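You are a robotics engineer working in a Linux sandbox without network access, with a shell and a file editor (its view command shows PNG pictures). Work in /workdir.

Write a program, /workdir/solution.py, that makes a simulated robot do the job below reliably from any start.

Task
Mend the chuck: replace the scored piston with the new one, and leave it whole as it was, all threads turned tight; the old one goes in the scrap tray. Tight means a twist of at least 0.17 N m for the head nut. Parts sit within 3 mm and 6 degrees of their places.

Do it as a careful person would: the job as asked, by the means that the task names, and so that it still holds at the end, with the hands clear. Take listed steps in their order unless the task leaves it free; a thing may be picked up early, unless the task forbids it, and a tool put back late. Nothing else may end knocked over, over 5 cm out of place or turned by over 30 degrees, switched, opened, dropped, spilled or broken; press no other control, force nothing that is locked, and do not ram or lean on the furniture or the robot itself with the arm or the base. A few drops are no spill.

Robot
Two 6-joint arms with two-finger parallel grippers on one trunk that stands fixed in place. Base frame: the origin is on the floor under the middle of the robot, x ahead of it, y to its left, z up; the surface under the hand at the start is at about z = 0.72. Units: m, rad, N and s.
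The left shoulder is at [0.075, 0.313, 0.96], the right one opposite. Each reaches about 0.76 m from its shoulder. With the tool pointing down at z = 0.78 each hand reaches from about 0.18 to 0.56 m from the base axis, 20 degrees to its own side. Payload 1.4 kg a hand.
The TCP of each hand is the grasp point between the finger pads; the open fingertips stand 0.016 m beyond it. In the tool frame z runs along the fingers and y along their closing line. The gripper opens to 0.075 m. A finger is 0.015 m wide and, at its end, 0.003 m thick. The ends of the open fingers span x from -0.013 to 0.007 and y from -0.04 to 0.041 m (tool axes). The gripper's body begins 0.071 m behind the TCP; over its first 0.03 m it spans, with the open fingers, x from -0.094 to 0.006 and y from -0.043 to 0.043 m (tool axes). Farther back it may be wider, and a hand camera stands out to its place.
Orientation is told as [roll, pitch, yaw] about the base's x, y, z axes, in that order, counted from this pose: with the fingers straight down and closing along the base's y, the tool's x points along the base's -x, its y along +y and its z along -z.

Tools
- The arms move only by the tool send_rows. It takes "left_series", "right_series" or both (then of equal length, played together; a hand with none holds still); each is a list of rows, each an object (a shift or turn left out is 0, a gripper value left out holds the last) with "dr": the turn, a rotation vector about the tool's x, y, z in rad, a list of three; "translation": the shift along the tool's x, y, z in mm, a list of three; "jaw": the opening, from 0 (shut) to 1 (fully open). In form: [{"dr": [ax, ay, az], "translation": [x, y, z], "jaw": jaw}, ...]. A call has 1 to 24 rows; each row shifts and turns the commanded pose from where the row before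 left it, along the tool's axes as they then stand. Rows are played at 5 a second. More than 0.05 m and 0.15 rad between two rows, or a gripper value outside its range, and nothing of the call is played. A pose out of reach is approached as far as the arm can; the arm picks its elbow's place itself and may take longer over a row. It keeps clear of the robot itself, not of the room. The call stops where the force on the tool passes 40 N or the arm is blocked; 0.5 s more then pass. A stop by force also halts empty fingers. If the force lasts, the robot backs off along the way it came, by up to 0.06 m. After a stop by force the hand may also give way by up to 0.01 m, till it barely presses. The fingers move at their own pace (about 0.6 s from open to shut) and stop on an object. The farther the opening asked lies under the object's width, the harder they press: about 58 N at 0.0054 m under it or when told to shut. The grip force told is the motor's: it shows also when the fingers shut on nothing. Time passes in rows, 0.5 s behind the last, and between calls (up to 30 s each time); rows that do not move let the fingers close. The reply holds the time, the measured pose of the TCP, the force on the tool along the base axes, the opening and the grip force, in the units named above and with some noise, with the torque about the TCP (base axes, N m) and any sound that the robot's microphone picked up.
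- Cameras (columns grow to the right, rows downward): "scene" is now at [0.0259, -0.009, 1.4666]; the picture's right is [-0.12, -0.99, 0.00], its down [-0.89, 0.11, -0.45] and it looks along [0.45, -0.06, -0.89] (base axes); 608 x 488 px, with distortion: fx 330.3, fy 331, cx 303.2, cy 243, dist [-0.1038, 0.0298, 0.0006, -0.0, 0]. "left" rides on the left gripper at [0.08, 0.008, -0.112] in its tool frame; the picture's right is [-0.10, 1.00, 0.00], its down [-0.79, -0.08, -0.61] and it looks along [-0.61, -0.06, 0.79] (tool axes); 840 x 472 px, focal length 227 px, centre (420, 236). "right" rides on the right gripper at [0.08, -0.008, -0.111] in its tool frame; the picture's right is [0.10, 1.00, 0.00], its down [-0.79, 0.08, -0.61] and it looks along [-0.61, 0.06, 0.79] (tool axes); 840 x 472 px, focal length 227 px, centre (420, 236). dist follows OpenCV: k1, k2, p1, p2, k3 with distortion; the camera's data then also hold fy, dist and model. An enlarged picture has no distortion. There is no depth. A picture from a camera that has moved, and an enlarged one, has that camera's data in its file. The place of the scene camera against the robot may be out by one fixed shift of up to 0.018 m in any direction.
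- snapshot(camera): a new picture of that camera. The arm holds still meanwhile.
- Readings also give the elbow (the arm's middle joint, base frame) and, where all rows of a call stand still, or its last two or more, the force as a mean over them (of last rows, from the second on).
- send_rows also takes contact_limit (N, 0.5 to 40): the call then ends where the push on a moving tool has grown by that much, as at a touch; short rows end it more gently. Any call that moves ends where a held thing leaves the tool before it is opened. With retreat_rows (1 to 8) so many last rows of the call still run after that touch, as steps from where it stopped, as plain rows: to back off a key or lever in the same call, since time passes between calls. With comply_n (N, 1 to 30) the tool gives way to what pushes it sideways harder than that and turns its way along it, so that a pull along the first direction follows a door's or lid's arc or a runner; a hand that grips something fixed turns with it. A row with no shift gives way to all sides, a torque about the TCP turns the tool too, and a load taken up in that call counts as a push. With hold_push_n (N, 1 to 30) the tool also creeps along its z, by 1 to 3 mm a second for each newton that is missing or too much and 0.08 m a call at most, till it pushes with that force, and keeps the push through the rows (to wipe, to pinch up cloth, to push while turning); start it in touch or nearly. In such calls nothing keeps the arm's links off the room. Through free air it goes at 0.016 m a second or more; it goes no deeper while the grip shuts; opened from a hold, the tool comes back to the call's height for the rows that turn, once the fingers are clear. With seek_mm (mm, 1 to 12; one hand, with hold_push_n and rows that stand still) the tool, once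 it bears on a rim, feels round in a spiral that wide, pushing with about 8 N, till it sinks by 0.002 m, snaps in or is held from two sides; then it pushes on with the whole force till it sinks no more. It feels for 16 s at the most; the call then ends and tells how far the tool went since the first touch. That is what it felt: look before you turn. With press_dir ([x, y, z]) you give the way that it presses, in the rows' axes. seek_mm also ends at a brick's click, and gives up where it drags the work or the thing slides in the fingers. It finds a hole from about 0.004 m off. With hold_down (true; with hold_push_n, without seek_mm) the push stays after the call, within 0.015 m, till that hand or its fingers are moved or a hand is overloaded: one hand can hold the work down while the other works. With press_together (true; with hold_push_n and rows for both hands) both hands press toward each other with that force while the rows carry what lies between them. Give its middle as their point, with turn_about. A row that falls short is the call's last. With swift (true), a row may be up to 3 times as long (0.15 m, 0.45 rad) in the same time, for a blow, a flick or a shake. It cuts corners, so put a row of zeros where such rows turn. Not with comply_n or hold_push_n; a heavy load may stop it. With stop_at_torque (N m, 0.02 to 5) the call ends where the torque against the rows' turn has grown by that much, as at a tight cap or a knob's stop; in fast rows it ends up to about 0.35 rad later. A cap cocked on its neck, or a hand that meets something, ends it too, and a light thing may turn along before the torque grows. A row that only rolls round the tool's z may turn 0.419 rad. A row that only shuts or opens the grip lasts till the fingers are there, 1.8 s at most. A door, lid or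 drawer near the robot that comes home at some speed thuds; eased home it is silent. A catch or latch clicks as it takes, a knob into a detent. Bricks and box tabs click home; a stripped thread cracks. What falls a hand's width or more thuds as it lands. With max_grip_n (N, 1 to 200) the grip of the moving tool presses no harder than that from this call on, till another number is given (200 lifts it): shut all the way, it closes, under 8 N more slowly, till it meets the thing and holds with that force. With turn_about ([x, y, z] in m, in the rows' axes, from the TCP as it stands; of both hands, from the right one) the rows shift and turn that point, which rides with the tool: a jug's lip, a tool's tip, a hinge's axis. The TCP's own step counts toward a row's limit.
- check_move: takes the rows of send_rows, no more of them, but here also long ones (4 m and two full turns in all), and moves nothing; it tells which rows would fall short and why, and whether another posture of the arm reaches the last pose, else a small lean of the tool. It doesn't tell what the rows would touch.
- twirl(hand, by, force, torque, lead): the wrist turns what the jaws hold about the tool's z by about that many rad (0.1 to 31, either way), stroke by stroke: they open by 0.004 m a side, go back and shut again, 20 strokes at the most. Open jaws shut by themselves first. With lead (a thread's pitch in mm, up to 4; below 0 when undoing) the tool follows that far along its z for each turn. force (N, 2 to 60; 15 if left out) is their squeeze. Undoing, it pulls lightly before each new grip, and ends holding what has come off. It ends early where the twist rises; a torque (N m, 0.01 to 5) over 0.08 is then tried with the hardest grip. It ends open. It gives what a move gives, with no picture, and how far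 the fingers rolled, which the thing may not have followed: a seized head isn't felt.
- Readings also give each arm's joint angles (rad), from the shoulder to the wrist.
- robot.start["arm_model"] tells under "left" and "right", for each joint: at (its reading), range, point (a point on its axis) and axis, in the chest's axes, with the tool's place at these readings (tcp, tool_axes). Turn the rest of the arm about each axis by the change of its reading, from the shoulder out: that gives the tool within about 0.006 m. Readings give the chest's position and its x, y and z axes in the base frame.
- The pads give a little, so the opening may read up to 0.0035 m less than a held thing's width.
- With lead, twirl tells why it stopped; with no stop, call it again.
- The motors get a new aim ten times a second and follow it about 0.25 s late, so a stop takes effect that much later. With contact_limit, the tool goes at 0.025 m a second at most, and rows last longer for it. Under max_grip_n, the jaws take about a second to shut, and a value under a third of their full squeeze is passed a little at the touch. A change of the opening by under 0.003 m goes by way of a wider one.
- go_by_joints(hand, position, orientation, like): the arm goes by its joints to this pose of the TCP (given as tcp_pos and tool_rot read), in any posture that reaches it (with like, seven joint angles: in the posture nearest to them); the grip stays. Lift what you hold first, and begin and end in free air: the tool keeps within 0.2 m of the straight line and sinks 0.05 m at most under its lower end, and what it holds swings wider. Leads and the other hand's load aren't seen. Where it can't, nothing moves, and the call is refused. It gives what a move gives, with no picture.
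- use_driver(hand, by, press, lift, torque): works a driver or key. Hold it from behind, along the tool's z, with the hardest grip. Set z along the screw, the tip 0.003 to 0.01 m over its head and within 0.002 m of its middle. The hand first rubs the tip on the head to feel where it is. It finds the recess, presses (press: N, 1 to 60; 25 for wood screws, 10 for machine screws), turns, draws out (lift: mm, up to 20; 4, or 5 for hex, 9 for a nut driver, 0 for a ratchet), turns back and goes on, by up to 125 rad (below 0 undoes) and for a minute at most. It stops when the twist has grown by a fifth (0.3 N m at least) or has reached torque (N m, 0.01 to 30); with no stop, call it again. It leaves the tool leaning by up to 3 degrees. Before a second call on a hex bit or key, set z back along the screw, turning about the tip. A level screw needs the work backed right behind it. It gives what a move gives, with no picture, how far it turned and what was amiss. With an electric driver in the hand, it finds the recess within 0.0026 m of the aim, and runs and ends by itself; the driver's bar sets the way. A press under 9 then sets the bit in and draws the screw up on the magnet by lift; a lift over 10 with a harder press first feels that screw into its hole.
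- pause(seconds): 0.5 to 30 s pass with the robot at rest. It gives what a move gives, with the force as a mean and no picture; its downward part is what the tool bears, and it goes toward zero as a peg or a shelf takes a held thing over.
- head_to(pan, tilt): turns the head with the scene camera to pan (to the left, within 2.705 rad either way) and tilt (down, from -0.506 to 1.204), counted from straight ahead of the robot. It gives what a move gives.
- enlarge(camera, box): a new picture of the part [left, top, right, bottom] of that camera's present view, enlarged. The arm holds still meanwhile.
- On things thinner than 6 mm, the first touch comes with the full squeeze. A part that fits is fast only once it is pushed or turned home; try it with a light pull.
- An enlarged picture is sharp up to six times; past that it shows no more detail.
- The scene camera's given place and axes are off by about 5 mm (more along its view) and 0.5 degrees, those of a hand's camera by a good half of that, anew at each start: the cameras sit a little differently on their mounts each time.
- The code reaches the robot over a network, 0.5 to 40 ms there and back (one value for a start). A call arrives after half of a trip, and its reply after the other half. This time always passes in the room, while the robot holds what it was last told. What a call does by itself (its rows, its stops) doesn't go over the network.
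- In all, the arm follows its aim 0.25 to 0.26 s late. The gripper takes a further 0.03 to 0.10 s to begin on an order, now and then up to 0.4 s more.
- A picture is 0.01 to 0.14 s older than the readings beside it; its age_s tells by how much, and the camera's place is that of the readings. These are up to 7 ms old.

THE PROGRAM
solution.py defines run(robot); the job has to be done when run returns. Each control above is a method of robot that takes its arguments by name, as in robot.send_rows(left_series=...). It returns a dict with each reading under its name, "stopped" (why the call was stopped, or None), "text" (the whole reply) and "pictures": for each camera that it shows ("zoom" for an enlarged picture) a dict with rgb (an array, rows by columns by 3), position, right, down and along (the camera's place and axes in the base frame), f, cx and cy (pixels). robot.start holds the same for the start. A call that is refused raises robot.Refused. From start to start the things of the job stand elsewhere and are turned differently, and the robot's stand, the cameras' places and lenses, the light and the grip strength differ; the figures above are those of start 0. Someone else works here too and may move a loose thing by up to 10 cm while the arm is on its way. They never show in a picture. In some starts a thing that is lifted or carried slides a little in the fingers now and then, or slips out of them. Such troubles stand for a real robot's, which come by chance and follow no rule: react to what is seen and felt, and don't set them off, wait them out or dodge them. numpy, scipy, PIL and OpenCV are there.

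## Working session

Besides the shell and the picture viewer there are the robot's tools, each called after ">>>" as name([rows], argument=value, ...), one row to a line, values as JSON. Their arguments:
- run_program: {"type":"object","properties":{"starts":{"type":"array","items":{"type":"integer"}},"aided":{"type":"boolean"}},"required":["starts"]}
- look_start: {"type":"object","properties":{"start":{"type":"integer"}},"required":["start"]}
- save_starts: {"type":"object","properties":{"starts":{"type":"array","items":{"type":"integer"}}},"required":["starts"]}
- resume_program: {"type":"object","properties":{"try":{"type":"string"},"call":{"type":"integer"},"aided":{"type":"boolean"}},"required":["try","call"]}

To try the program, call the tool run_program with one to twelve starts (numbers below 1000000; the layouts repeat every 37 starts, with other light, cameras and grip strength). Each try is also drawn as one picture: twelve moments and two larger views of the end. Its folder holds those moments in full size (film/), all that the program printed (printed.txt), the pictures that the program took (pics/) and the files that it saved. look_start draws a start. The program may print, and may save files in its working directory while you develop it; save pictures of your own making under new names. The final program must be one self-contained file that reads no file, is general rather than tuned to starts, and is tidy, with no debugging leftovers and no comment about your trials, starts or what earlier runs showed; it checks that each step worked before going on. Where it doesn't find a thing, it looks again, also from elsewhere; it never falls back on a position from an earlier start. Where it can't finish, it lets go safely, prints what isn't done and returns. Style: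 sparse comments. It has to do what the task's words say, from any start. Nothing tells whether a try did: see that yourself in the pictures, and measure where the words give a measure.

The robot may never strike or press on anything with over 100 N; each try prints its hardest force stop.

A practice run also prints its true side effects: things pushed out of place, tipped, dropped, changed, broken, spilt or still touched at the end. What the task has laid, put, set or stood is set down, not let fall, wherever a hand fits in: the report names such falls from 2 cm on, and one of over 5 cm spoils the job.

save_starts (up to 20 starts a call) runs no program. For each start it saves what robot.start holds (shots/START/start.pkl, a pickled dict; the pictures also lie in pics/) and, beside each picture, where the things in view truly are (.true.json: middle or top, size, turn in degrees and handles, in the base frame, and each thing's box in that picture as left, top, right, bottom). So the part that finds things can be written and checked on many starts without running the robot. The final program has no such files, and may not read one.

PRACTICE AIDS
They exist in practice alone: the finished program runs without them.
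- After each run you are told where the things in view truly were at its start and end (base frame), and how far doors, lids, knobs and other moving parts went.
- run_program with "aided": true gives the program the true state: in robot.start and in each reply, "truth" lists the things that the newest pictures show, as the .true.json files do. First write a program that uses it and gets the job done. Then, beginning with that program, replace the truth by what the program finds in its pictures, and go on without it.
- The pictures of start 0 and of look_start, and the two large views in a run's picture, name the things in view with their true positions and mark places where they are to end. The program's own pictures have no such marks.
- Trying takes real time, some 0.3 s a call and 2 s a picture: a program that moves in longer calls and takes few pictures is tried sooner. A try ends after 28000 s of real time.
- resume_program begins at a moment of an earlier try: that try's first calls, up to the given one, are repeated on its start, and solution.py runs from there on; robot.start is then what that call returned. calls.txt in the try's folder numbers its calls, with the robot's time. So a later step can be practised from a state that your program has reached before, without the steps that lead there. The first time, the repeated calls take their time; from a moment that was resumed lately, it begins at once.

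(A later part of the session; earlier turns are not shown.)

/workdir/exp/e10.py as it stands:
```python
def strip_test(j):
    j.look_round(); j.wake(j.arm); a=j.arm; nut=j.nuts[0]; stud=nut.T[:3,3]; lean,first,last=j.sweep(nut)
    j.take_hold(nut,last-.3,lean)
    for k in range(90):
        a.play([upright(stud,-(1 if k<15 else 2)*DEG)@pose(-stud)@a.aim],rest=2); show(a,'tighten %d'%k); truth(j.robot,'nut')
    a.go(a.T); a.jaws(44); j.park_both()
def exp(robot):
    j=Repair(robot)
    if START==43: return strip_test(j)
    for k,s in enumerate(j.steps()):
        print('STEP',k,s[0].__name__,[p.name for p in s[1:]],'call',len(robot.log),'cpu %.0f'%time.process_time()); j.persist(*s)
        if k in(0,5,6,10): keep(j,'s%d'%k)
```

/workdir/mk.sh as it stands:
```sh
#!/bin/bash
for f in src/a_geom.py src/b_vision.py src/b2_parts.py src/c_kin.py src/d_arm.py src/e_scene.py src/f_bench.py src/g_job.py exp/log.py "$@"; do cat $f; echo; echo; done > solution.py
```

```bash
cd /workdir && cat src/f_bench.py src/d_arm.py
```

```text
# ---------------------------------------------------------------- what stands on the bench

class Thing:
    def __init__(self, name, solids):
        self.name, self.solids, self.round = name, solids, is_round(solids)
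        hull = np.vstack([solid.hull() for solid in solids])
        self.low, self.high = hull.min(0) * (1, 1, 0), hull.max(0)
        self.T, self.yaw, self.seated = None, 0.0, False

    def corners(self, margin=0.0):
        return np.array(np.meshgrid(*zip(self.low - margin, self.high + margin))).reshape(3, -1).T

    def depth_of(self, points):
        """How deep each point lies in the thing's box; below zero outside."""
        p = apply(inv(self.T), points)
        return np.minimum(p - self.low, self.high - p).min(-1)

    def covers(self, point, margin=0.0):
        return np.all(abs(apply(inv(self.T), np.r_[point[:2], TABLE])[:2]) < self.high[:2] + margin)

    def stands_at(self, T):
        """Of the two ways round in which an oblong thing may stand, take the one nearer to how it last stood."""
        self.yaw += wrap(yaw_of(T) - self.yaw, np.pi)
        self.T = upright(T[:3, 3], self.yaw)


class Part(Thing):
    """A part of the chuck. It starts to engage at entry above its seat; grip is where the fingertips go."""

    def __init__(self, name, solids, seat, entry, width, grip, leans, weight=0.4):
        super().__init__(name, solids)
        self.seat, self.entry, self.width, self.grip, self.weight = np.array(seat, float), entry, width, grip, weight
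        self.leans, self.seated, self.in_hand = np.radians(leans), True, None
        self.fitted = [solid.moved(self.seat) for solid in solids]


class Bench:
    """Keeps track of where things are, from the cameras."""

    def __init__(self, robot):
        self.robot = robot
        self.arms = [Arm(robot, side) for side in ('left', 'right')]
        self.chuck = Thing('chuck', BODY)
        self.scrap, self.stock = Thing('scrap tray', tray('red', 130, 110, 25)), Thing('blue tray', tray('blue', 120, 100, 11))
        self.nuts = [Part('head nut', NUT, (x, y, 97), 8, 24.5, 6, (0, 12, 22, 32)) for x, y in STUDS]
        self.head = Part('jaw head', HEAD, (0, 0, 71), 34, 45, 6, (0, 12, -12, 24, -24), 2.0)
        self.bush = Part('guide bush', BUSH, (0, 0, 66.5), 23.5, 26, 6.5, (8, 18, 28))
        self.gasket = Part('gasket', GASKET, (0, 0, 66), 39, 48, 0, (0, 12, -12, 24, -24))
        self.old = Part('scored piston', piston('rust', 'black'), (0, 0, 46), 20, 10, 24, (15, 0, 28, 40))
        self.new = Part('new piston', piston('mirror', 'ring'), (0, 0, 46), 20, 10, 24, (15, 0, 28, 40))
        self.new.seated = False
        self.parts = [*self.nuts, self.head, self.bush, self.gasket, self.old, self.new]
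        self.gaze, self.lift = tuple(robot.start['head pan, tilt']), 0.0
        self.survey = self.bare = self.blocked = None

    def things(self, *but):
        for arm in self.arms:
            if arm.part:
                arm.part.T = arm.T @ arm.part.in_hand
                arm.part.yaw = yaw_of(arm.part.T)
        return [t for t in (self.chuck, self.scrap, self.stock, *self.parts) if t.T is not None and t not in but]

    def bodies(self, *but):
        return [(thing.solids, thing.T) for thing in self.things(*but)]

    def stack(self):
        return [self.chuck] + [part for part in self.parts if part.seated]

    def stack_solids(self):
        return BODY + [solid for part in self.stack()[1:] for solid in part.fitted]

    def seat_of(self, part):
        return self.chuck.T @ pose(part.seat)

    def floor_at(self, point):
        trays = [t for t in (self.scrap, self.stock) if t.T is not None]
        return np.r_[point[:2], TABLE + 4 * any(t.covers(point) for t in trays)]

    # The scene camera

    def scene_shot(self, points=None):
        lens = self.robot.start['pictures']['scene']
        size = np.array(lens['rgb'].shape[1::-1])
        low, high = np.zeros(2), size
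        if points is not None:
            p = apply(inv(self.survey.shot.T), points)
            flat = p[:, :2] / np.maximum(p[:, 2:], 50)
            k1, k2 = lens.get('dist', (0, 0))[:2]
            r2 = np.minimum((flat ** 2).sum(1, keepdims=True), 2)
            pixels = flat * (1 + k1 * r2 + k2 * r2 ** 2) * lens['f'] + (lens['cx'], lens['cy'])
            low = np.clip(pixels.min(0), 0, size - 40)
            high = np.clip(pixels.max(0), low + 40, size)
        shot = Shot(self.robot.enlarge(camera='scene', box=[int(v) for v in (*low, *high)])['pictures']['zoom'])
        shot.T = raised(shot.T, self.lift)
        return shot

    def scene_view(self, place, radius):
        return self.scene_shot([place + (radius * a, radius * b, 20) for a, b in SIGNS])

    def surveys(self):
        """Wide views of the table, the head turning to another side for each."""
        pan, tilt = self.robot.start['head pan, tilt']
        for gaze in ((pan, tilt), (pan - 0.45, 1.0), (pan + 0.45, 1.0)):
            if gaze != self.gaze:
                self.robot.head_to(pan=gaze[0], tilt=gaze[1])
                self.gaze = gaze
            self.survey = Survey(self.scene_shot())
            yield self.survey

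    def find_chuck(self):
        for survey in self.surveys():
            for place in survey.places('black'):
                fit = hunt(self.scene_view(place, 150), self.stack_solids(), [place], turns(30, 2 * np.pi), 75,
                           prior=stiffness(30, (0.3, 0.3, 20)), grain=3)
                print('chuck?', place, fit and (fit.score, fit.T[:3, 3], yaw_of(fit.T) / DEG))  #D
                if fit and fit.score > 0.55:
                    self.lift += TABLE - fit.T[2, 3]
                    self.chuck.T = upright((*fit.T[:2, 3], TABLE), yaw_of(fit.T))
                    for part in self.stack()[1:]:
                        part.T = self.seat_of(part)
                    return
        raise Trouble('the chuck is not in sight')

    def find_tray(self, thing, surveys):
        for survey in surveys:
            for place in survey.places(thing.solids[0].stuff)[:2]:
                fit = hunt(self.scene_view(place, 130), thing.solids, [place], turns(18), 55, self.bodies(thing), grain=2.5)
                print(thing.name, place, fit and (fit.score, fit.T[:3, 3], yaw_of(fit.T) / DEG))  #D
                if fit and fit.score > 0.33:
                    thing.T = upright((*fit.T[:2, 3], TABLE), yaw_of(fit.T))
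                    return True
        return False

    def shadow(self, things, margin):
        """The cells of the table that these things hide from the scene camera."""
        chart = np.zeros(GRID.shape[:2], np.uint8)
        for thing in things:
            ground = self.survey.shot.on_level(self.survey.shot.project(apply(thing.T, thing.corners(margin))), TABLE)
            cv2.fillConvexPoly(chart, cv2.convexHull(((ground[:, 1::-1] - CORNER[::-1]) / CELL).astype(np.int32)), 1)
        return chart > 0

    def map_table(self):
        """Chart where there is table under the known things, and where unknown things may stand in the hands' way."""
        self.bare = self.survey.bare | (self.shadow(self.things(), 25) & self.survey.top)
        self.bare = cv2.morphologyEx(self.bare.astype(np.uint8), cv2.MORPH_CLOSE, np.ones((4, 4), np.uint8)) > 0
        shoulders = [(arm.chain.points[0][:2] - CORNER) / CELL for arm in self.arms]
        between_us = np.zeros(self.bare.shape, np.uint8)
        cv2.fillConvexPoly(between_us, cv2.convexHull(np.vstack([np.argwhere(self.bare), shoulders])[:, ::-1].astype(np.int32)), 1)
        free = self.bare | ((between_us > 0) & ((inset(self.survey.top) < 12) | (GRID[..., 0] < 240)))
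        self.blocked = inset(~free)

    def find_part(self, part):
        """Look for a loose part all over the table."""
        for survey in self.surveys():
            known = [thing for thing in self.things(part) if thing not in (self.scrap, self.stock)]
            odd = ~survey.bare & (inset(survey.top) > 8) & ~self.shadow(known, -8) & (inset(~survey.bare) < 90)
            odd &= (share(survey.bare, 100) > 0.5) | self.shadow(self.things(part), 40)
            odd &= np.min([norm(GRID - arm.chain.points[0][:2]) for arm in self.arms], 0) < 680
            places = [self.floor_at(at) for at in GRID[::8, ::8][share(odd, 36)[::8, ::8] > 0.04]]
            fits = []
            while places:
                middle = np.mean([p for p in places if norm(p - places[0]) < 160], 0)
                near = [abs(p - middle).max() < 100 or p is places[0] for p in places]
                fits.append(hunt(self.scene_view(middle, 130), part.solids, [p for p, n in zip(places, near) if n],
                                 turns(1 if part.round else 18), 26, self.bodies(part)))
                places = [p for p, n in zip(places, near) if not n]
            print(part.name, [(round(f.score, 2), f.count, f.T[:3, 3].round()) for f in fits if f])  #D
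            fit = max(filter(None, fits), key=lambda f: f.score, default=None)
            if fit and fit.score > 0.5:
                part.stands_at(upright(self.floor_at(fit.T[:3, 3]), yaw_of(fit.T)))
                return
        raise Trouble(f'the {part.name} is not in sight')

    # The hands' cameras

    def fix(self, arm):
        """Learn the hand's true pose from how its camera sees the chuck."""
        T, C = arm.T, self.chuck.T
        carry = lever(C[:3, 3] - T[:3, 3])
        doubt = carry @ arm.doubt() @ carry.T
        search = np.clip(2 * np.sqrt(np.trace(doubt[:3, :3])), 8, 70)
        shot = arm.look(apply(C, self.chuck.corners(search / 2) + UP * 5))
        if shot is None:
            return False
        solids, others, prior = self.stack_solids(), self.bodies(*self.stack()), np.linalg.inv(4 * doubt)
        fit = Fit([shot], solids, C, prior, others)
        if fit.score < 0.6:
            wide = Fit([shot], solids, C, prior, others, search=search, slack=4)
            fit = max(fit, Fit([shot], solids, wide.T, prior, others), key=lambda f: f.score)
        true, back = C @ inv(fit.T) @ arm.T, np.linalg.inv(carry)
        print('  fix', len(self.robot.log), '%.2f %d' % (fit.score, fit.count), gap(true, arm.T) / U)  #D
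        if fit.score < 0.55 or fit.count < 120:
            return False
        arm.learn(true, back @ np.linalg.inv(fit.info / 4 + stiffness(50, 20)) @ back.T)
        return True

    def see(self, arm, thing, reach):
        """Find a thing that stands within reach of where it was last seen."""
        shot = arm.look(apply(thing.T, thing.corners(6) + reach * np.sign(thing.corners()) * (1, 1, 0)))
        if shot is None:
            return False
        steps = np.arange(-(reach // 32), reach // 32 + 1) * 32
        places = [self.floor_at(thing.T[:2, 3] + (x, y)) - UP * 4 * (thing is self.scrap) for x in steps for y in steps]
        rests = [upright((0, 0, 0), yaw_of(thing.T)) @ T for T in turns(1 if thing.round or reach < 32 else 18)]
        prior, others = stiffness((30, 30, 0.03 if thing in self.nuts else 4), (0.1, 0.1, 20)), self.bodies(thing)
        for height in (0,) if thing in self.nuts else (0, 9, -9):
            fit = hunt(shot, thing.solids, [place + UP * height for place in places], rests, min(reach, 24), others, prior)
            print('  see', len(self.robot.log), thing.name, reach, height, fit and ('%.2f %d' % (fit.score, fit.count), fit.T[:3, 3], gap(fit.T, thing.T) / U))  #D
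            if fit and fit.score > (0.36 if thing is self.scrap else 0.48) and not self.taken(thing, fit.T):
                thing.stands_at(fit.T)
                return True
        return False

    def taken(self, thing, T):
        return thing in self.parts and any(norm(other.T[:3, 3] - T[:3, 3]) < 15 for other in self.things(thing) if other in self.parts)

    def sits(self, arm, part):
        """Whether the camera shows a part at its seat."""
        seat = self.seat_of(part)
        shot = arm.look(apply(seat, part.corners(8)))
        if shot is None:
            return False
        prior = stiffness((0.05, 0.05, 3), 0.1) if part.round else stiffness(2, 1)
        fit = Fit([shot], part.solids, seat, prior, self.bodies(part))
        print('  sits', len(self.robot.log), part.name, '%.2f %d' % (fit.score, fit.count), gap(fit.T, seat) / U)  #D
        return fit.score > 0.4 and norm(gap(fit.T, seat)[:3]) < 2.2

    def see_held(self, arm):
        """Measure how the part sits between the fingers; tells how far it has slid."""
        part = arm.part
        shot = arm.look(apply(arm.T @ part.in_hand, part.corners(14)))
        others = self.bodies(part)
        axes = np.kron(np.eye(2), arm.T[:3, :3])
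        firm = stiffness((2, 2, 0.03 if part in self.nuts else 0.5), 0.1 if part.round else 1)
        fit = Fit([shot], part.solids, part.T, axes @ firm @ axes.T, others)
        loose = Fit([shot], part.solids, part.T, axes @ stiffness((2, 0.3, 6), (0.3, 4, 0.3)) @ axes.T, others, search=10, slack=3)
        loose = Fit([shot], part.solids, loose.T, axes @ stiffness((2, 0.3, 2), (0.3, 2, 0.3)) @ axes.T, others)
        print('  held', len(self.robot.log), part.name, *['%.2f %d %s' % (f.score, f.count, (axes.T @ gap(f.T, part.T) / U).round(1)) for f in (fit, loose)])  #D
        if loose.score > fit.score + 0.08:
            fit = loose
        if fit.score > 0.42:
            part.in_hand = inv(arm.T) @ fit.T
# ---------------------------------------------------------------- an arm

MOUNTS = {'left': pose((80.1, 7.85, -111.1), rot(np.radians([-28.45, -31.38, 91.75]))),
          'right': pose((80.1, -7.85, -111.1), rot(np.radians([-30.57, -27.75, 81.09])))}
OPEN = 75.0


class Trouble(Exception):
    """A step did not work."""


def hand(tip, yaw, lean=0.0):
    """The tool's pose with its fingertips at this point, leaning towards its camera's side."""
    axes = rot(UP * yaw) @ DOWN @ rot((0, -lean, 0))
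    return pose(np.array(tip) + UP * 5 * abs(np.sin(lean)), axes) @ pose((0, 0, -TIP))


class Arm:
    """Moves a hand to true poses, learning from its camera how far the motors' readings are out."""
    PLAY = np.radians([0.145, 0, 0, 0, 0.06, 0.02])
    STICK = np.radians([0.07, 0.28, 0.15, 0.11, 0.09, 0.17])
    DRAG = np.radians([0.14, 0.11, 0.11, 0.22, 0.22, 0.04])
    TRIM = np.r_[[4.0] * 3, [1.5 * DEG] * 3]
    SPRING = 1000 * np.array([80, 80, 80, 10, 10, 10.0])
    MIDDLE = np.array([0.35, 0.6, 1.5, 1.1, 1.57, 0.0])
    # The joints' offsets and their change with the angle, sag, the base's shift and tilt, the tool's shift and turn.
    DOUBT = np.r_[[0.8 * DEG] * 3, [2.5 * DEG] * 3, [0.4 * DEG] * 6, [0.6 * DEG] * 3, 16, 16, 6, [0.8 * DEG] * 2, [0.5] * 3, [0.1 * DEG] * 3]
    USUAL = np.r_[[0] * 12, [1.4 * DEG] * 3, [0] * 11]

    def __init__(self, robot, side):
        self.robot, self.side = robot, side
        self.chain, self.mount = Chain(robot.start, side), MOUNTS[side]
        self.lens = robot.start['pictures'][side]
        middle = hand(self.chain.points[0] * (0, 0.5, 0) + (375, 0, 800), 0)
        on_average = self.error_terms(self.chain.solve(middle, self.chain.guess(middle))[0])[:3] / [[7], [7], [2]]
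        self.info, self.pull = np.diag(1 / self.DOUBT ** 2) + on_average.T @ on_average, self.USUAL / self.DOUBT ** 2
        self.errors = np.linalg.solve(self.info, self.pull)
        self.links = self.chain.at
        self.fix_at, self.fix_rest = self.chain.tool, np.zeros(6)
        self.take(robot.start)
        self.told_mount = inv(self.read) @ camera_pose(self.lens)
        self.aim, self.push = self.read, 0.0
        self.part, self.sighted, self.parked = None, False, False

    def take(self, reply):
        told = {key[len(self.side) + 1:]: value for key, value in reply.items() if key.startswith(self.side + '_')}
        self.read = pose(np.array(told['tcp_pos']) * 1000, Rotation.from_euler('xyz', told['tool_rot']).as_matrix() @ DOWN)
        self.q = np.array(told['joint angles'])[Chain.JOINTS]
        self.links = np.clip(self.links, self.q - self.PLAY, self.q + self.PLAY)
        self.force, self.moment = np.array(told['force']), np.array(told['moment'])
        self.width, self.squeeze = told['grip_width'] * 1000, told['finger_force']

    def call(self, name, **arguments):
        reply = getattr(self.robot, name)(**arguments)
        self.take(reply)
        return reply

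    def error_terms(self, q):
        T, points, axes = self.chain.frames(q)
        J = np.c_[np.cross(axes, T[:3, 3] - points), axes].T
        load = (np.cross(apply(T, (-44, 0, -130)) - points, -UP) * axes).sum(1) / 1000
        base = lever(T[:3, 3] - points[0])[:, :5]
        return np.hstack([J, J * np.sin(q - self.MIDDLE), (J * load)[:, 1:4], base, np.kron(np.eye(2), T[:3, :3])])

    def error(self, read, q):
        away = gap(read, self.fix_at)
        fresh = np.exp(-(norm(away[:3]) / 100) ** 2 - (norm(away[3:]) / 0.8) ** 2)
        return self.error_terms(q) @ self.errors + fresh * self.fix_rest

    @property
    def T(self):
        """The best guess of the tool's true pose."""
        return nudged(self.read, self.error(self.read, self.q) + self.chain.forward(self.q)[1] @ (self.links - self.q))

    def learn(self, true, doubt):
        terms = self.error_terms(self.q)
        seen = gap(true, self.read) - terms[:, :6] @ (self.links - self.q)
        scatter = np.linalg.inv(stiffness(0.55, 0.1))
        away = gap(self.read, self.fix_at)
        news = np.clip(norm(away[:3]) / 30 + norm(away[3:]) / 0.3, 0.1, 1)
        weight = news * np.linalg.inv(doubt + scatter)
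        self.info += terms.T @ weight @ terms
        self.pull += terms.T @ weight @ seen
        self.errors = np.linalg.solve(self.info, self.pull)
        self.fix_at, self.fix_rest = self.read, scatter @ np.linalg.solve(doubt + scatter, seen - terms @ self.errors)

    def doubt(self):
        terms = self.error_terms(self.q)
        return terms @ np.linalg.solve(self.info, terms.T) + np.linalg.inv(stiffness(1.0, 0.25))

    def joints_for(self, goal, q=None):
        """The joint angles at which the tool truly has this pose, or None if it is out of reach."""
        if q is None:
            q = self.chain.solve(goal, self.chain.guess(goal))[0]
        read = goal
        for _ in range(3):
            read = nudged(goal, -self.error(read, q))
            q, reached = self.chain.solve(read, q)
        return q if reached else None

    def room(self, *goals):
        """The least room that the joints have left at these poses; below zero if one is out of reach."""
        least, q = np.pi, None
        for goal in goals:
            q = self.joints_for(goal, q)
            if q is None:
                return -1.0
            least = min(least, self.chain.room(q))
        return least

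    def bearing(self, point):
        return np.arctan2(*(point - self.chain.points[0])[1::-1])

    def play(self, aims, jaw=None, rest=0, **options):
        """Send the aim through these poses, one row each; tells whether a limit that was asked for ended it."""
        rows, last = [], self.aim
        for aim in aims:
            step = inv(last) @ aim
            rows.append({'translation': step[:3, 3].tolist(), 'dr': rotvec(step[:3, :3]).tolist()})
            last = aim
        rows += [{'translation': [0, 0, 0]} for _ in range(rest)]
        if jaw is not None:
            rows[0]['jaw'] = float(np.clip(jaw / OPEN, 0, 1))
        for first in range(0, len(rows), 24):
            reply = self.call('send_rows', **{self.side + '_series': rows[first:first + 24]}, **options)
            if reply['stopped'] or 'out of reach' in reply['text']:
                self.aim, self.push = self.read, 0.0
                if reply['stopped'] and 'stop_at_torque' in options:
                    return True
                raise Trouble(f"the {self.side} arm stopped: {reply['stopped'] or 'out of reach'}")
            self.aim = ([self.aim] + aims)[:first + 25][-1]
        return False

    def steer(self, path, push=0.0, **options):
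        """Lead the joints along a path, aiming ahead of each by what friction, load and a push hold back."""
        aims, run = [self.aim], np.zeros(6)
        for last, q, down in zip(path, path[1:], np.linspace(self.push, push, len(path))[1:]):
            run = np.where(run * (q - last) < 0, np.clip(run, -0.05 * DEG, 0.05 * DEG), run) + q - last
            ahead = (self.STICK + self.PLAY) * np.clip(run / (0.05 * DEG), -1, 1) + self.DRAG * np.tanh(run / (1.5 * DEG))
            ahead += self.chain.forward(q)[1][2] * ((self.part.weight if self.part else 0) - down) / self.SPRING
            aims += between(aims[-1], self.chain.frames(q + ahead)[0], 48, 0.44 if options.get('swift') else 0.148)
        self.push = push
        return self.play(aims[1:], **options)

    def line(self, goals, pace, spin=0.13, start=None):
        """The joints' path along straight lines through these true poses."""
        last = self.T if start is None else start
        path = [self.chain.solve(self.read, self.q)[0] + self.links - self.q if start is None else self.joints_for(start)]
        for goal in goals:
            for T in between(last, goal, pace, spin):
                path.append(self.joints_for(T, path[-1]))
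            last = goal
        if any(q is None for q in path):
            raise Trouble(f'the {self.side} hand does not reach its goal')
        return path

    def go(self, *goals, pace=10.0, spin=0.13, **options):
        return self.steer(self.line(goals, pace, spin), **options)

    def arc(self, a, b):
        """The joints' shortest path from one posture to another."""
        step = gap(self.chain.frames(b)[0], self.chain.frames(a)[0])
        n = int(max(norm(step[:3]) / 30, norm(step[3:]) / 0.12, abs(b - a).max() / 0.14)) + 1
        return list(np.linspace(a, b, n + 1))

    def true_pose(self, q):
        read = self.chain.frames(q)[0]
        return nudged(read, self.error(read, q))

    def settle(self, goal, within=0.6, tries=8, pace=10.0):
        """In free air, work against friction and load until the tool rests at the goal."""
        for k in range(tries + 1):
            miss, limit = gap(self.T, goal), within * (1 + k / tries)
            if k:
                size = np.r_[miss[:3] / 3, miss[3:] / (0.8 * DEG)] ** 2
                self.aim = nudged(self.aim, np.clip(miss * (0.15 + 0.7 * size / (1 + size)), -self.TRIM, self.TRIM))
            if norm(miss[:2]) < limit and abs(miss[2]) < 0.5 + limit and norm(miss[3:]) < 1.5 * limit * DEG:
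                return True
            if k < tries:
                self.go(goal, pace=pace)
        return False

    def jaws(self, width, **options):
        return self.play([], jaw=width, rest=1, **options)

    def still_picture(self, box):
        """An enlarged picture, taken anew if the arm has swayed since it was last read."""
        for _ in range(4):
            picture = self.robot.enlarge(camera=self.side, box=box)['pictures']['zoom']
            sway = gap(camera_pose(picture) @ inv(self.told_mount), self.read)
            self.told_mount = inv(self.read) @ camera_pose(picture)
            if norm(sway[:3]) < 1.6:
                break
            print('  sway', sway / U)  #D
            self.play([], rest=1)
        return picture

    def look(self, points, margin=6):
        """An enlarged picture of these points from the hand's camera, or None if they are out of its view."""
        p = apply(inv(self.T @ self.mount), points)
        pixels = p[:, :2] / np.maximum(p[:, 2:], 10) * self.lens['f'] + (self.lens['cx'], self.lens['cy'])
        low, high = np.maximum(pixels.min(0) - margin, 0), np.minimum(pixels.max(0) + margin, self.lens['rgb'].shape[1::-1])
        if np.any(high - low < 12):
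            return None
        shot = Shot(self.still_picture([int(v) for v in (*low, *high)]), self.mount)
        shot.width = self.width
        finger = np.vstack([(-45, 0, -50), FINGER, (7, 25, -75), (-45, 0, -75)]) + (0, self.width / 2, 0)
        palm = np.array([(-45, -75, -18), (-45, 75, -18), (10, 75, -160), (10, -75, -160)])
        for outline in (finger, finger * (1, -1, 1), palm):
            cv2.fillPoly(shot.hidden, [shot.project(outline).astype(np.int32)], 1)
        shot.hidden = cv2.dilate(shot.hidden, np.ones((9, 9), np.uint8))
        shot.T = self.T @ self.mount
        return shot

    def find_mount(self):
        """Measure where the camera sits from the fingers that it sees."""
        shots = []
        for width in (20, OPEN):
            self.jaws(width)
            shot = self.look(apply(self.T, [(6, y, z) for y in (-48, 48) for z in (22, -40)]))
            shot.T, shot.hidden = self.mount, shot.hidden * 0
            shots.append(shot)
        fit = Fit(shots, FINGER, np.eye(4), stiffness(4, 0.3), search=9, slack=3, trace=FingerOutline)
        print('mount', fit.score, gap(fit.T, np.eye(4)) / U)  #D
        if fit.score > 0.5:
            self.mount = inv(fit.T) @ self.mount
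        return fit.score > 0.5
```

```bash
cd /workdir && cat src/a_geom.py src/b2_parts.py src/e_scene.py src/c_kin.py
```

```text
import cv2
import numpy as np
from scipy.spatial.transform import Rotation

# Lengths are in mm and poses are 4x4 matrices; the robot's metres are converted at its calls.
DOWN = np.diag([-1.0, 1.0, -1.0])
UP = np.array([0.0, 0.0, 1.0])
DEG = np.pi / 180


def rot(vector):
    return cv2.Rodrigues(np.array(vector, float))[0]


def rotvec(matrix):
    return Rotation.from_matrix(matrix).as_rotvec()


def pose(position=(0, 0, 0), axes=None):
    T = np.eye(4)
    T[:3, 3] = position
    if axes is not None:
        T[:3, :3] = axes
    return T


def upright(position, yaw=0.0):
    return pose(position, rot(UP * yaw))


def inv(T):
    return pose(-T[:3, :3].T @ T[:3, 3], T[:3, :3].T)


def apply(T, points):
    return np.asarray(points, float) @ T[:3, :3].T + T[:3, 3]


def nudged(T, step):
    """T shifted by step[:3] and turned about its own origin by step[3:], in the outer axes."""
    return pose(T[:3, 3] + step[:3], rot(step[3:]) @ T[:3, :3])


def gap(A, B):
    """The step that nudges B to A."""
    return np.r_[A[:3, 3] - B[:3, 3], rotvec(A[:3, :3] @ B[:3, :3].T)]


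def lever(arm):
    """Tells a step about one point as a step about another, which lies this far from it."""
    carry = np.eye(6)
    carry[:3, 3:] = np.cross(np.eye(3), arm).T
    return carry


def raised(T, height):
    return pose(T[:3, 3] + UP * height, T[:3, :3])


def norm(v):
    return np.linalg.norm(v, axis=-1)


def wrap(angle, period=2 * np.pi):
    return (angle + period / 2) % period - period / 2


def yaw_of(T):
    return np.arctan2(T[1, 0], T[0, 0])


def heading(tool):
    """The yaw of a hand, whatever its lean."""
    return np.arctan2(-tool[0, 1], tool[1, 1])


def tilt_of(T):
    return np.arccos(np.clip(T[2, 2], -1, 1))


def between(A, B, pace, spin):
    """Poses on the straight way from A to B, at most these mm and rad apart."""
    step = gap(B, A)
    n = int(max(norm(step[:3]) / pace, norm(step[3:]) / spin)) + 1
    return [nudged(A, step * (k + 1) / n) for k in range(n)]


def eased(path):
    """The same path with a gentle start and end, so that the soft arm does not swing."""
    n = len(path)
    at = np.convolve(np.clip(np.arange(-4, n + 4), 0, n - 1), np.ones(5) / 5, 'valid')
    return list(np.array([np.interp(at, np.arange(n), column) for column in np.transpose(path)]).T)
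# ---------------------------------------------------------------- the parts

# Colour of the top and of the side, and how much brightness and hue vary.
STUFF = {
    'table': ((205, 185, 145), (205, 185, 145), 0.25, 0.08),
    'black': ((40, 38, 33), (35, 33, 28), 0.3, 0.1),
    'body': ((155, 162, 120), (110, 113, 78), 0.25, 0.1),
    'label': ((165, 152, 127), (165, 152, 127), 0.2, 0.08),
    'gasket': ((110, 42, 34), (88, 35, 27), 0.25, 0.2),
    'head': ((80, 80, 64), (64, 59, 42), 0.25, 0.1),
    'steel': ((185, 170, 146), (150, 132, 100), 0.4, 0.12),
    'mirror': ((160, 146, 128), (160, 142, 110), 0.6, 0.25),
    'rust': ((100, 72, 49), (86, 60, 39), 0.25, 0.12),
    'brass': ((175, 138, 80), (190, 148, 76), 0.35, 0.15),
    'ring': ((60, 75, 90), (60, 75, 90), 0.35, 0.4),
    'red': ((160, 52, 40), (130, 42, 33), 0.25, 0.3),
    'blue': ((78, 100, 126), (62, 78, 98), 0.25, 0.3),
    'hole': ((35, 30, 22), (35, 30, 22), 0.6, 0.2),
    'finger': ((55, 52, 47), (55, 52, 47), 0.3, 0.1),
}
STUFF_ROW = {name: k for k, name in enumerate(STUFF)}
LOOKS = np.array([[*tone(v[side]), v[2], v[3], v[3]] for v in STUFF.values() for side in (0, 1)], np.float32)
# The sides of bare metal take on the colour of a tray that it stands in.
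SHINE = np.array([side * (name in ('mirror', 'rust', 'brass')) for name in STUFF for side in (0, 1)])
TINTS = (LOOKS - LOOKS[0]) * (1, 1, 1, 0, 0, 0) * np.repeat([name in ('red', 'blue') for name in STUFF], 2)[:, None]

TABLE = 720.0
STUDS = [(-45.0, 0.0), (45.0, 0.0)]
SIGNS = [(1, 1), (-1, 1), (-1, -1), (1, -1)]
BODY = [slab('black', 148.9, 78.4, 1.5, 0, 8.4), slab('body', 112.2, 44.5, 3, 8.4, 66),
        slab('label', 60.1, 0.2, 0, 21.6, 50, (0, -22.3)), hole(25.4, 66),
        *[disc('steel', 9.1, 8.4, 11.7, (66.35 * a, 31.25 * b)) for a, b in SIGNS],
        *[disc('steel', 5.8, 92, 104.4, at, rims=(1,)) for at in STUDS]]
GASKET = [slab('gasket', 116, 48, 3, 0.2, 4.9), hole(17.3, 4.9), *[hole(7.6, 4.9, at) for at in STUDS]]
JAW = np.array([(16.6, 0), (26.9, 0), (26.9, 12.8), (11.25, 12.8)])
HEAD = [slab('head', 112, 44, 3, 0, 26), hole(12, 26), *[hole(7.4, 26, at) for at in STUDS],
        *[Solid('black', (JAW * (a, b))[::a * b], 0, 26, 34) for a, b in SIGNS]]
NUT = [disc('mirror', 25, 8.5, 17.2, rims=(0,)), disc('mirror', 24.5, 17.2, 17.8, rims=(1,)),
       disc('mirror', 13, 0, 8.5, rims=(0,)), hole(6.7, 17.8), hole(6.7, 0)]
BUSH = [disc('brass', 26, 4.5, 15), disc('brass', 16, 0, 4.5, rims=(0,)), hole(11.2, 15), hole(11.2, 0)]


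def piston(stuff, seals):
    return [disc(stuff, 23.9, 0.8, 16), disc(seals, 24.1, 3.2, 6.1), disc(seals, 24.1, 10.2, 13.1),
            disc(stuff, 10, 16, 42.5, rims=(0,)), disc(stuff, 7.6, 42.5, 44, rims=(1,))]


def tray(stuff, length, width, height):
    walls = [slab(stuff, length - 20, 3.5, 0, 0, height, (0, s * (width / 2 - 1.75))) for s in (1, -1)]
    walls += [slab(stuff, 3.5, width - 20, 0, 0, height, (s * (length / 2 - 1.75), 0)) for s in (1, -1)]
    return [slab(stuff, length - 1, width - 1, 12, 0, 4, rims=()), *walls]


# The outline of a finger as its own hand's camera sees it, from the pad's far edge round the tip.
FINGER = np.array([(-30.7, 0.05, -21.2), (-24.7, 0.05, -9.7), (-17.6, 0.05, 1.6), (-11.3, 0.05, 9.1), (-4.2, 0.05, 16.4),
                   (7.5, 0.05, 15.25), (6.17, 0.6, 15.38), (6.17, 2.0, 15.38), (6.18, 2.94, 13.87), (6.27, 4.82, 3.32),
                   (6.37, 6.92, -8.75), (6.4, 7.83, -12.77), (6.5, 12.84, -24.84), (6.6, 17.82, -36.91),
                   (6.67, 21.2, -44.95), (6.72, 23.03, -50.99)])
FINGER_SAMPLES = (5, 5, 5, 5, 5, 0, 5, 0, 10, 10, 3, 10, 10, 6, 4)
TIP = 16.0


class FingerOutline(Outline):
    def __init__(self, shot, corners, T, others=()):
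        spans = list(zip(corners[:-1], corners[1:], FINGER_SAMPLES))
        points = np.array([a + (b - a) * (k + 0.5) / n for a, b, n in spans for k in range(n)]) + (0, shot.width / 2, 0)
        along = np.array([(b - a) / norm(b - a) for a, b, n in spans for _ in range(n)])
        points, along = np.vstack([points, points * (1, -1, 1)]), np.vstack([along, along * (-1, 1, -1)])
        pixels = shot.project(apply(T, points))
        tangent = shot.project(apply(T, points + 0.1 * along)) - pixels
        keep = shot.shows(pixels)
        self.points, self.pixels = points[keep], pixels[keep]
        self.normal = (tangent[:, ::-1] * (1, -1) / norm(tangent)[:, None])[keep]
        step = LOOKS[0, :3] - LOOKS[2 * STUFF_ROW['finger'], :3]
        self.step, self.spread = np.tile(step, (keep.sum(), 1)), np.tile((0.6, 0.4, 0.4), (keep.sum(), 1))
# ---------------------------------------------------------------- the table from above

CELL = 4.0
CORNER = np.array([0.0, -760.0])
GRID = CORNER + CELL * np.stack(np.mgrid[0:240, 0:380], -1)
ON_TABLE = stiffness((30, 30, 1.5), (0.2, 0.2, 20))


def from_above(shot, image, height=0.0):
    points = np.dstack([GRID, np.full(GRID.shape[:2], TABLE + height)])
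    pixels = shot.project(points)
    return (sample(image.astype(np.float32), pixels) > 0.5) & shot.shows(pixels, 1)


def lookup(chart, points):
    at = np.clip(np.round((np.asarray(points)[..., :2] - CORNER) / CELL).astype(int), 0, np.array(chart.shape) - 1)
    return chart[at[..., 0], at[..., 1]]


def share(chart, size):
    return cv2.blur(chart.astype(np.float32), (int(size / CELL) | 1,) * 2)


def inset(chart):
    """For each cell of a region, how far it lies from the region's edge."""
    return CELL * cv2.distanceTransform(chart.astype(np.uint8), cv2.DIST_L2, 5)


def largest(mask, weight=None):
    labels = cv2.connectedComponents(mask.astype(np.uint8), connectivity=4)[1]
    sizes = np.bincount(labels.ravel(), (mask if weight is None else mask * weight).ravel())
    return mask & (labels == sizes.argmax())


def peaks(chart, apart, count):
    chart = chart.copy()
    for _ in range(count):
        at = GRID[np.unravel_index(chart.argmax(), chart.shape)]
        if chart.max() <= 0.02:
            return
        chart[norm(GRID - at) < apart] = 0
        yield at


class Survey:
    """What a wide shot tells of the table: where its top is bare, and where things of some colour stand."""

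    def __init__(self, shot):
        self.shot, soft = shot, shot.soft(0.7)
        pixels = np.stack(np.meshgrid(*map(np.arange, shot.size)), -1)
        level = shot.on_level(pixels, TABLE)
        ahead = (level[..., 0] > 220) & (norm(level[..., :2] - (330, 0)) < 380) & (shot.rays(pixels)[..., 2] < 0)
        calm = norm(np.concatenate(np.gradient(soft * (1, 0.5, 0.5), axis=(0, 1)), -1)) < 0.022
        light = soft[..., 0] > np.median(soft[ahead, 0] if ahead.any() else 0) - 0.5
        bare = largest(calm & light, ahead)
        self.tone = soft - (np.median(soft[bare & ahead], 0) if np.any(bare & ahead) else 0)
        bare = largest(bare & (abs(self.tone[..., 1]) < 0.09) & (abs(self.tone[..., 2] - 0.05) < 0.15), ahead)
        self.bare = from_above(shot, cv2.dilate(bare.astype(np.uint8), np.ones((3, 3), np.uint8)))
        top = np.zeros(self.bare.shape, np.uint8)
        if self.bare.any():
            cv2.fillConvexPoly(top, cv2.convexHull(np.argwhere(self.bare)[:, ::-1].astype(np.int32)), 1)
        self.top = top > 0

    def places(self, stuff):
        """Likely places, the best first, of the dark chuck or of a red or blue tray."""
        light, red, yellow = np.moveaxis(self.tone, -1, 0)
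        mask, height = {'black': ((light < -0.5) & (abs(red) < 0.55) & (yellow > -0.8), 50),
                        'red': (red > 0.9, 15), 'blue': ((yellow < -0.8) & (red < -0.3), 6)}[stuff]
        found = from_above(self.shot, mask, height) & (inset(self.top) > height)
        return [np.r_[at, TABLE] for at in peaks(share(share(found, 90), 60) * share(self.bare, 220), 110, 4)]


def turns(count, period=np.pi):
    return [upright((0, 0, 0), period * k / count) for k in range(count)]


def hunt(shot, solids, places, rests, reach, others=(), prior=ON_TABLE, grain=1.5):
    """The best fit of a body that lies in one of these ways, within reach of one of these places."""
    found = []
    for place in places:
        scale = shot.f / max(apply(inv(shot.T), place)[2], 50.0)
        for rest in rests:
            T = pose(place) @ rest
            outline = Outline(shot, solids, T, others)
            if len(outline.points) >= 25:
                shifts, scores = outline.scan(shot, reach * scale, max(2, int(grain * scale)))
                middle = apply(T, outline.points.mean(0))
                there = shot.on_level(shot.project(middle) + shifts[scores.argmax()], middle[2])
                found.append((scores.max(), pose(there - middle) @ T))
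    found.sort(key=lambda item: -item[0])
    fits = [Fit([shot], solids, T, prior, others, slack=1.5 * grain) for _, T in found[:6]]
    fits = [Fit([shot], solids, fit.T, prior, others) for fit in fits]
    return max(fits, key=lambda fit: fit.score * fit.count / (fit.count + 10), default=None)
# ---------------------------------------------------------------- kinematics

class Chain:
    """An arm's six joints, as the robot's own model tells them."""
    JOINTS = [0, 1, 3, 4, 5, 6]

    def __init__(self, start, side):
        model = start['arm_model'][side]
        chest = pose(np.array(start['chest position']) * 1000)
        self.at, self.range = np.array(model['at'])[self.JOINTS], np.array(model['range'])[self.JOINTS]
        self.points = apply(chest, np.array(model['point'])[self.JOINTS] * 1000)
        axes = np.array(model['axis'])[self.JOINTS]
        self.axes = axes / norm(axes)[:, None]
        tool_axes = Rotation.from_matrix(np.array(model['tool_axes']).T).as_matrix()
        self.tool = chest @ pose(np.array(model['tcp']) * 1000, tool_axes)

    def frames(self, q):
        """The tool's pose, and a point on each joint's axis with its direction."""
        T, points, axes = np.eye(4), [], []
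        for p, a, turn in zip(self.points, self.axes, q - self.at):
            points.append(apply(T, p))
            axes.append(T[:3, :3] @ a)
            R = rot(a * turn)
            T = T @ pose(p - R @ p, R)
        return T @ self.tool, np.array(points), np.array(axes)

    def forward(self, q):
        T, points, axes = self.frames(q)
        return T, np.c_[np.cross(axes, T[:3, 3] - points), axes].T

    def solve(self, goal, q):
        """The joint angles that come nearest to a pose of the tool, and whether they reach it."""
        weight = np.r_[1, 1, 1, 200, 200, 200.0]
        for _ in range(15):
            T, J = self.forward(q)
            miss, J = gap(goal, T) * weight, J * weight[:, None]
            if norm(miss) < 0.05:
                return q, True
            step = np.linalg.solve(J.T @ J + 20 * np.eye(6), J.T @ miss)
            q = np.clip(q + step / max(1, abs(step).max() / 0.5), *self.range.T)
        return q, False

    def guess(self, goal):
        """Joint angles to start solving from: the arm points at the wrist, with the elbow up."""
        wrist = apply(goal, (-44, 0, -170)) - self.points[0]
        bearing = np.arctan2(wrist[1], wrist[0])
        roll = np.clip(wrap(heading(goal) - bearing), *self.range[5])
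        return np.array([-bearing, 0.8, 1.2, 1.0, np.pi / 2, roll])

    def room(self, q):
        """How far the joints are from their ends, and the elbow from being stretched."""
        return min((q - self.range[:, 0]).min(), (self.range[:, 1] - q).min(), (q[2] - 0.3) / 3)
```

```bash
cd /workdir && cat src/b_vision.py; ./mk.sh exp/e10.py
```

```text
# ---------------------------------------------------------------- shapes and their edges

MIX = np.array([[0.3, 0.5, 0.2], [2.0, -2.0, 0.0], [1.0, 1.0, -2.0]], np.float32).T


def tone(rgb):
    """Log brightness and two log colour ratios: steps in these ignore exposure and colour cast."""
    return np.log(np.asarray(rgb, np.float32) + 14) @ MIX


class Solid:
    """A convex upright prism: the corners of a polygon (or one point), rounded off by a radius."""

    def __init__(self, stuff, corners, radius, z0, z1, rims=(0, 1), spacing=None):
        self.stuff, self.radius, self.z, self.rims, self.spacing = stuff, radius, (z0, z1), rims, spacing
        self.corners = np.array(corners, float).reshape(-1, 2)
        self.round = len(self.corners) == 1
        spacing = spacing or (1.6 if self.round else 3.0)
        if self.round:
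            a = np.linspace(0, 2 * np.pi, max(10, int(6.3 * radius / spacing)), endpoint=False)
            out = np.c_[np.cos(a), np.sin(a)]
            outline = self.corners + radius * out
        else:
            outline, out, facets = [], [], []
            for p, q in zip(self.corners, np.roll(self.corners, -1, 0)):
                n = max(1, int(norm(q - p) / spacing))
                side = np.array([q[1] - p[1], p[0] - q[0]]) / norm(q - p)
                outline += [p + (q - p) * (k + 0.5) / n + radius * side for k in range(n)]
                out += [side] * n
                facets.append(side)
            if radius:
                facets += [(np.cos(a), np.sin(a)) for a in np.radians([30, 60, 120, 150, 210, 240, 300, 330])]
            outline, out, self.facets = np.array(outline), np.array(out), np.array(facets)
            self.offsets = (self.facets @ self.corners.T).max(1) + radius
        along = np.c_[-out[:, 1], out[:, 0], np.zeros(len(out))]
        self.points = np.vstack([np.zeros((0, 3))] + [np.c_[outline, np.full(len(out), self.z[k])] for k in rims])
        self.along = np.tile(along, (len(rims), 1))
        n = int((z1 - z0) / spacing)
        self.levels = z0 + (z1 - z0) * (np.arange(n) + 0.5) / max(n, 1)

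    def edges(self, eye):
        d = self.corners - eye[:2]
        if not len(self.levels) or norm(d).min() <= self.radius + 0.1:
            return self.points, self.along
        middle = np.arctan2(*d.mean(0)[::-1])
        bearing = middle + wrap(np.arctan2(d[:, 1], d[:, 0]) - middle)
        points = [self.points]
        for sign in (1, -1):
            graze = bearing + sign * np.arcsin(self.radius / norm(d))
            k = np.argmax(sign * graze)
            xy = self.corners[k] + sign * self.radius * np.array([-np.sin(graze[k]), np.cos(graze[k])])
            points.append(np.c_[np.tile(xy, (len(self.levels), 1)), self.levels])
        return np.vstack(points), np.vstack([self.along, np.tile(UP, (2 * len(self.levels), 1))])

    def moved(self, shift):
        return Solid(self.stuff, self.corners + shift[:2], self.radius, *np.add(self.z, shift[2]), self.rims, self.spacing)

    def hull(self):
        a = np.radians(np.arange(0, 360, 30))
        ring = (self.corners[:, None] + self.radius * np.c_[np.cos(a), np.sin(a)]).reshape(-1, 2)
        return np.vstack([np.c_[ring, np.full(len(ring), z)] for z in self.z])

    def hit(self, eye, rays):
        """Depth at which each ray enters (inf for a miss), and whether it does so through the side."""
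        with np.errstate(divide='ignore', invalid='ignore'):
            ta, tb = (self.z[0] - eye[2]) / rays[:, 2], (self.z[1] - eye[2]) / rays[:, 2]
            if self.round:
                o, d = eye[:2] - self.corners[0], rays[:, :2]
                a, b = (d * d).sum(1), d @ o
                root = np.sqrt(b * b - a * (o @ o - self.radius ** 2))
                enter, leave = (-b - root) / a, (-b + root) / a
            else:
                rate = rays[:, :2] @ self.facets.T
                t = (self.offsets - self.facets @ eye[:2]) / rate
                enter, leave = np.where(rate < 0, t, -np.inf).max(1), np.where(rate >= 0, t, np.inf).min(1)
            flat = np.minimum(ta, tb)
            first = np.maximum(enter, flat)
            inside = (first < np.minimum(leave, np.maximum(ta, tb))) & (first > 0)
        return np.where(inside, first, np.inf), enter > flat


def disc(stuff, diameter, z0, z1, at=(0, 0), **more):
    return Solid(stuff, [at], diameter / 2, z0, z1, **more)


def slab(stuff, length, width, radius, z0, z1, at=(0, 0), **more):
    corners = np.array([(1, 1), (-1, 1), (-1, -1), (1, -1)]) * (length / 2 - radius, width / 2 - radius)
    return Solid(stuff, corners + at, radius, z0, z1, **more)


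def hole(diameter, z, at=(0, 0), stuff='hole'):
    return disc(stuff, diameter, z - 0.03, z + 0.03, at, rims=(1,), spacing=1.2)


def is_round(solids):
    return not any(solid.corners.any() for solid in solids)


class Shot:
    """A picture without distortion; T is the camera's pose in the frame that things are told in."""

    def __init__(self, picture, T=None):
        self.rgb = np.asarray(picture['rgb'], np.uint8)
        self.f, self.centre = float(picture['f']), np.array([picture['cx'], picture['cy']]) - 0.5
        self.T = camera_pose(picture) if T is None else T
        self.size = np.array(self.rgb.shape[1::-1])
        self.smooth = cv2.GaussianBlur(self.rgb.astype(np.float32), (0, 0), 0.7)
        self.tone = tone(self.smooth)
        self.hidden, self.softened = np.zeros(self.rgb.shape[:2], np.uint8), {}

    def soft(self, sigma):
        if sigma not in self.softened:
            self.softened[sigma] = cv2.GaussianBlur(self.tone, (0, 0), sigma)
        return self.softened[sigma]

    def project(self, points):
        p = apply(inv(self.T), points)
        return self.centre + self.f * p[..., :2] / np.maximum(p[..., 2:], 1.0)

    def rays(self, pixels):
        flat = (np.asarray(pixels, float) - self.centre) / self.f
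        return np.concatenate([flat, np.ones(flat.shape[:-1] + (1,))], -1) @ self.T[:3, :3].T

    def on_level(self, pixels, z):
        rays = self.rays(pixels)
        return self.T[:3, 3] + rays * (z - self.T[2, 3]) / rays[..., 2:]

    def shows(self, pixels, border=4):
        inside = np.all((pixels > border) & (pixels < self.size - 1 - border), -1)
        at = np.clip(np.nan_to_num(pixels), 0, self.size - 1).astype(int)
        return inside & (self.hidden[at[..., 1], at[..., 0]] == 0)


def camera_pose(picture):
    axes = Rotation.from_matrix(np.array([picture['right'], picture['down'], picture['along']], float).T)
    return pose(np.array(picture['position']) * 1000, axes.as_matrix())


def sample(image, pixels):
    pixels = np.ascontiguousarray(pixels, np.float32)
    return cv2.remap(image, pixels, None, cv2.INTER_LINEAR, borderMode=cv2.BORDER_REPLICATE)


def cast(shot, bodies, pixels):
    """For each pixel the depth, a number for the face that it shows, and that face's row of LOOKS."""
    rays = shot.rays(pixels)
    depth = np.full(len(rays), 1e6)
    face, look = np.full(len(rays), -2), np.zeros(len(rays), int)
    count = 0
    for solids, T in bodies:
        eye, local = apply(inv(T), shot.T[:3, 3]), rays @ T[:3, :3]
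        for solid in solids:
            t, side = solid.hit(eye, local)
            nearer = t < depth
            depth[nearer] = t[nearer]
            face[nearer] = 2 * count + side[nearer]
            look[nearer] = 2 * STUFF_ROW[solid.stuff] + side[nearer]
            count += 1
    return depth, face, look


class Outline:
    """The edge points of a body that a shot should show, each with the step in tone expected across it."""

    def __init__(self, shot, solids, T, others=()):
        eye = apply(inv(T), shot.T[:3, 3])
        found = [solid.edges(eye) for solid in solids]
        points, along = np.vstack([e[0] for e in found]), np.vstack([e[1] for e in found])
        owner = np.repeat(np.arange(len(solids)), [len(e[0]) for e in found])
        pixels = shot.project(apply(T, points))
        tangent = shot.project(apply(T, points + 0.1 * along)) - pixels
        depth = apply(inv(shot.T) @ T, points)[:, 2]
        scale = shot.f / np.maximum(depth, 1.0)
        keep = shot.shows(pixels) & (depth > 20) & (norm(tangent) > 0.025 * scale)
        normal = tangent[:, ::-1] * (1, -1) / np.maximum(norm(tangent), 1e-9)[:, None]
        points, owner, pixels, normal, depth, scale = (v[keep] for v in (points, owner, pixels, normal, depth, scale))
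        aside = normal * np.maximum(0.4 * scale, 1.5)[:, None]
        deep, face, look = (v.reshape(2, -1) for v in cast(shot, [(solids, T), *others], np.vstack([pixels + aside, pixels - aside])))
        own = face // 2 == owner
        flush = (look[0] == look[1]) & (abs(deep[0] - deep[1]) < 2)
        keep = ~flush & (face[0] != face[1]) & np.any(own & (abs(deep - depth) < 5), 0) & np.all(own | (deep > depth - 2.5), 0)
        self.points, self.owner, self.pixels, self.normal = points[keep], owner[keep], pixels[keep], normal[keep]
        self.look = look[:, keep]
        floor = cast(shot, others, shot.project(T[None, :3, 3]))[2][0]
        plus, minus = (LOOKS + np.outer(SHINE, TINTS[floor]))[self.look]
        self.step = plus[:, :3] - minus[:, :3]
        self.spread = np.sqrt(plus[:, 3:] ** 2 + minus[:, 3:] ** 2 + (0.35 * self.step) ** 2)

    def likeness(self, steps, faint=0.09):
        """How well measured steps (points x places x 3) suit each edge point, from 0 to 1."""
        power = (steps * steps).sum(-1)
        misfit = (((steps - 0.85 * self.step[:, None]) / self.spread[:, None]) ** 2).sum(-1)
        return power ** 2 / (power ** 2 + faint ** 4) / (1 + misfit / 5) ** 2

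    def candidates(self, shot, reach):
        """Offsets along each normal at which the picture has an edge, and their likeness."""
        t = np.arange(-reach - 4, reach + 5)
        line = self.pixels[:, None] + t[None, :, None] * self.normal[:, None]
        tangent = (self.normal[:, ::-1] * (1, -1))[:, None]
        colours = sum(sample(shot.smooth, line + k * tangent) for k in (-1.5, 0, 1.5)) / 3
        slope, profile = norm((colours[:, 4:-2] - colours[:, 2:-4]) @ MIX), tone(colours)
        steps = (profile[:, 6:-2] + profile[:, 7:-1] - profile[:, 2:-6] - profile[:, 1:-7]) / 2
        left, mid, right = slope[:, :-2], slope[:, 1:-1], slope[:, 2:]
        peak = (mid > left) & (mid >= right) & shot.shows(line[:, 4:-4])
        offset = t[4:-4] + np.where(peak, 0.5 * (left - right) / np.minimum(left - 2 * mid + right, -1e-6), 0)
        return offset, self.likeness(steps) * peak * mid ** 2 / (mid ** 2 + 3.5 ** 2)

    def scan(self, shot, reach, stride):
        """Mean likeness for each shift of the whole outline on a grid: the shifts and their scores."""
        grid = np.arange(-(reach // stride), reach // stride + 1) * stride
        shifts = np.stack(np.meshgrid(grid, grid), -1).reshape(-1, 2).astype(np.float32)
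        shifts = shifts[norm(shifts) <= reach]
        soft = shot.soft(0.4 * stride)
        at = self.pixels.astype(np.float32)[:, None] + shifts
        aside = (self.normal * (1.5 + 0.5 * stride)).astype(np.float32)[:, None]
        return shifts, self.likeness(sample(soft, at + aside) - sample(soft, at - aside)).mean(0)


def stiffness(shift, turn):
    """Information matrix of a pose known to within these mm and degrees (one value or one per axis)."""
    return np.diag(1 / np.r_[np.ones(3) * shift, np.ones(3) * turn * DEG] ** 2)


class Fit:
    """Pose T of a body, drawn from a guess onto the edges in one or more shots."""

    def __init__(self, shots, solids, guess, prior, others=(), search=0.0, slack=1.5, trace=Outline):
        self.T, self.score, self.count, self.info = guess, 0.0, 0, np.zeros((6, 6))
        scale = [s.f / max(apply(inv(s.T), guess[:3, 3])[2], 50.0) for s in shots]
        if trace is Outline and is_round(solids):
            prior = prior + 1e9 * np.outer(*[np.r_[0, 0, 0, guess[:3, 2]]] * 2)
        if search:
            self.slide(shots[0], trace(shots[0], solids, guess, others), search * scale[0], prior)
        for wide in (slack, slack / 2.5, 0.0):
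            self.outlines = [trace(s, solids, self.T, others) for s in shots]
            self.count = sum(len(o.points) for o in self.outlines)
            if self.count < 12:
                self.score = 0.0
                return
            seen = [(s, o, max(wide * k, 1.3)) for s, o, k in zip(shots, self.outlines, scale) if len(o.points)]
            found = [o.candidates(s, int(2.5 * blur + 2)) for s, o, blur in seen]
            for shrink in (1, 1, 0.85, 0.7, 0.6, 0.6):
                self.info, pull, total = np.zeros((6, 6)), np.zeros(6), 0.0
                for (s, o, blur), (offset, like) in zip(seen, found):
                    J, moved = self.linear(s, o)
                    miss = offset - moved[:, None]
                    w = like * np.exp(-0.5 * (miss / max(blur * shrink, 1.1)) ** 2)
                    o.miss = (w * miss).sum(1) / (w.sum(1) + 1e-9)
                    o.weight = w.sum(1) / (w.sum(1) + 0.15)
                    self.info += J.T @ (J * o.weight[:, None]) / blur ** 2
                    pull += J.T @ (o.weight * o.miss) / blur ** 2
                    total += o.weight.sum()
                self.T = nudged(self.T, np.linalg.solve(self.info + prior, pull + prior @ gap(guess, self.T)))
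            self.score = total / self.count

    def linear(self, shot, outline):
        """How far each edge point moves along its normal for a nudge of the body, and how far it has."""
        world = apply(self.T, outline.points)
        p = apply(inv(shot.T), world)
        n = outline.normal
        g = np.c_[n, -(n * p[:, :2]).sum(1) / p[:, 2]] * (shot.f / p[:, 2:]) @ shot.T[:3, :3].T
        return np.c_[g, np.cross(world - self.T[:3, 3], g)], ((shot.project(world) - outline.pixels) * n).sum(1)

    def slide(self, shot, outline, reach, prior):
        if len(outline.points) >= 12:
            shifts, scores = outline.scan(shot, reach, max(2, int(reach / 14)))
            best = shifts[np.argmax(scores * (1 - 0.15 * (norm(shifts) / reach) ** 2))]
            J = self.linear(shot, outline)[0][:, :3]
            step = np.linalg.solve(J.T @ J / len(J) + prior[:3, :3], J.T @ (outline.normal @ best) / len(J))
            self.T = nudged(self.T, np.r_[step, 0, 0, 0])
```

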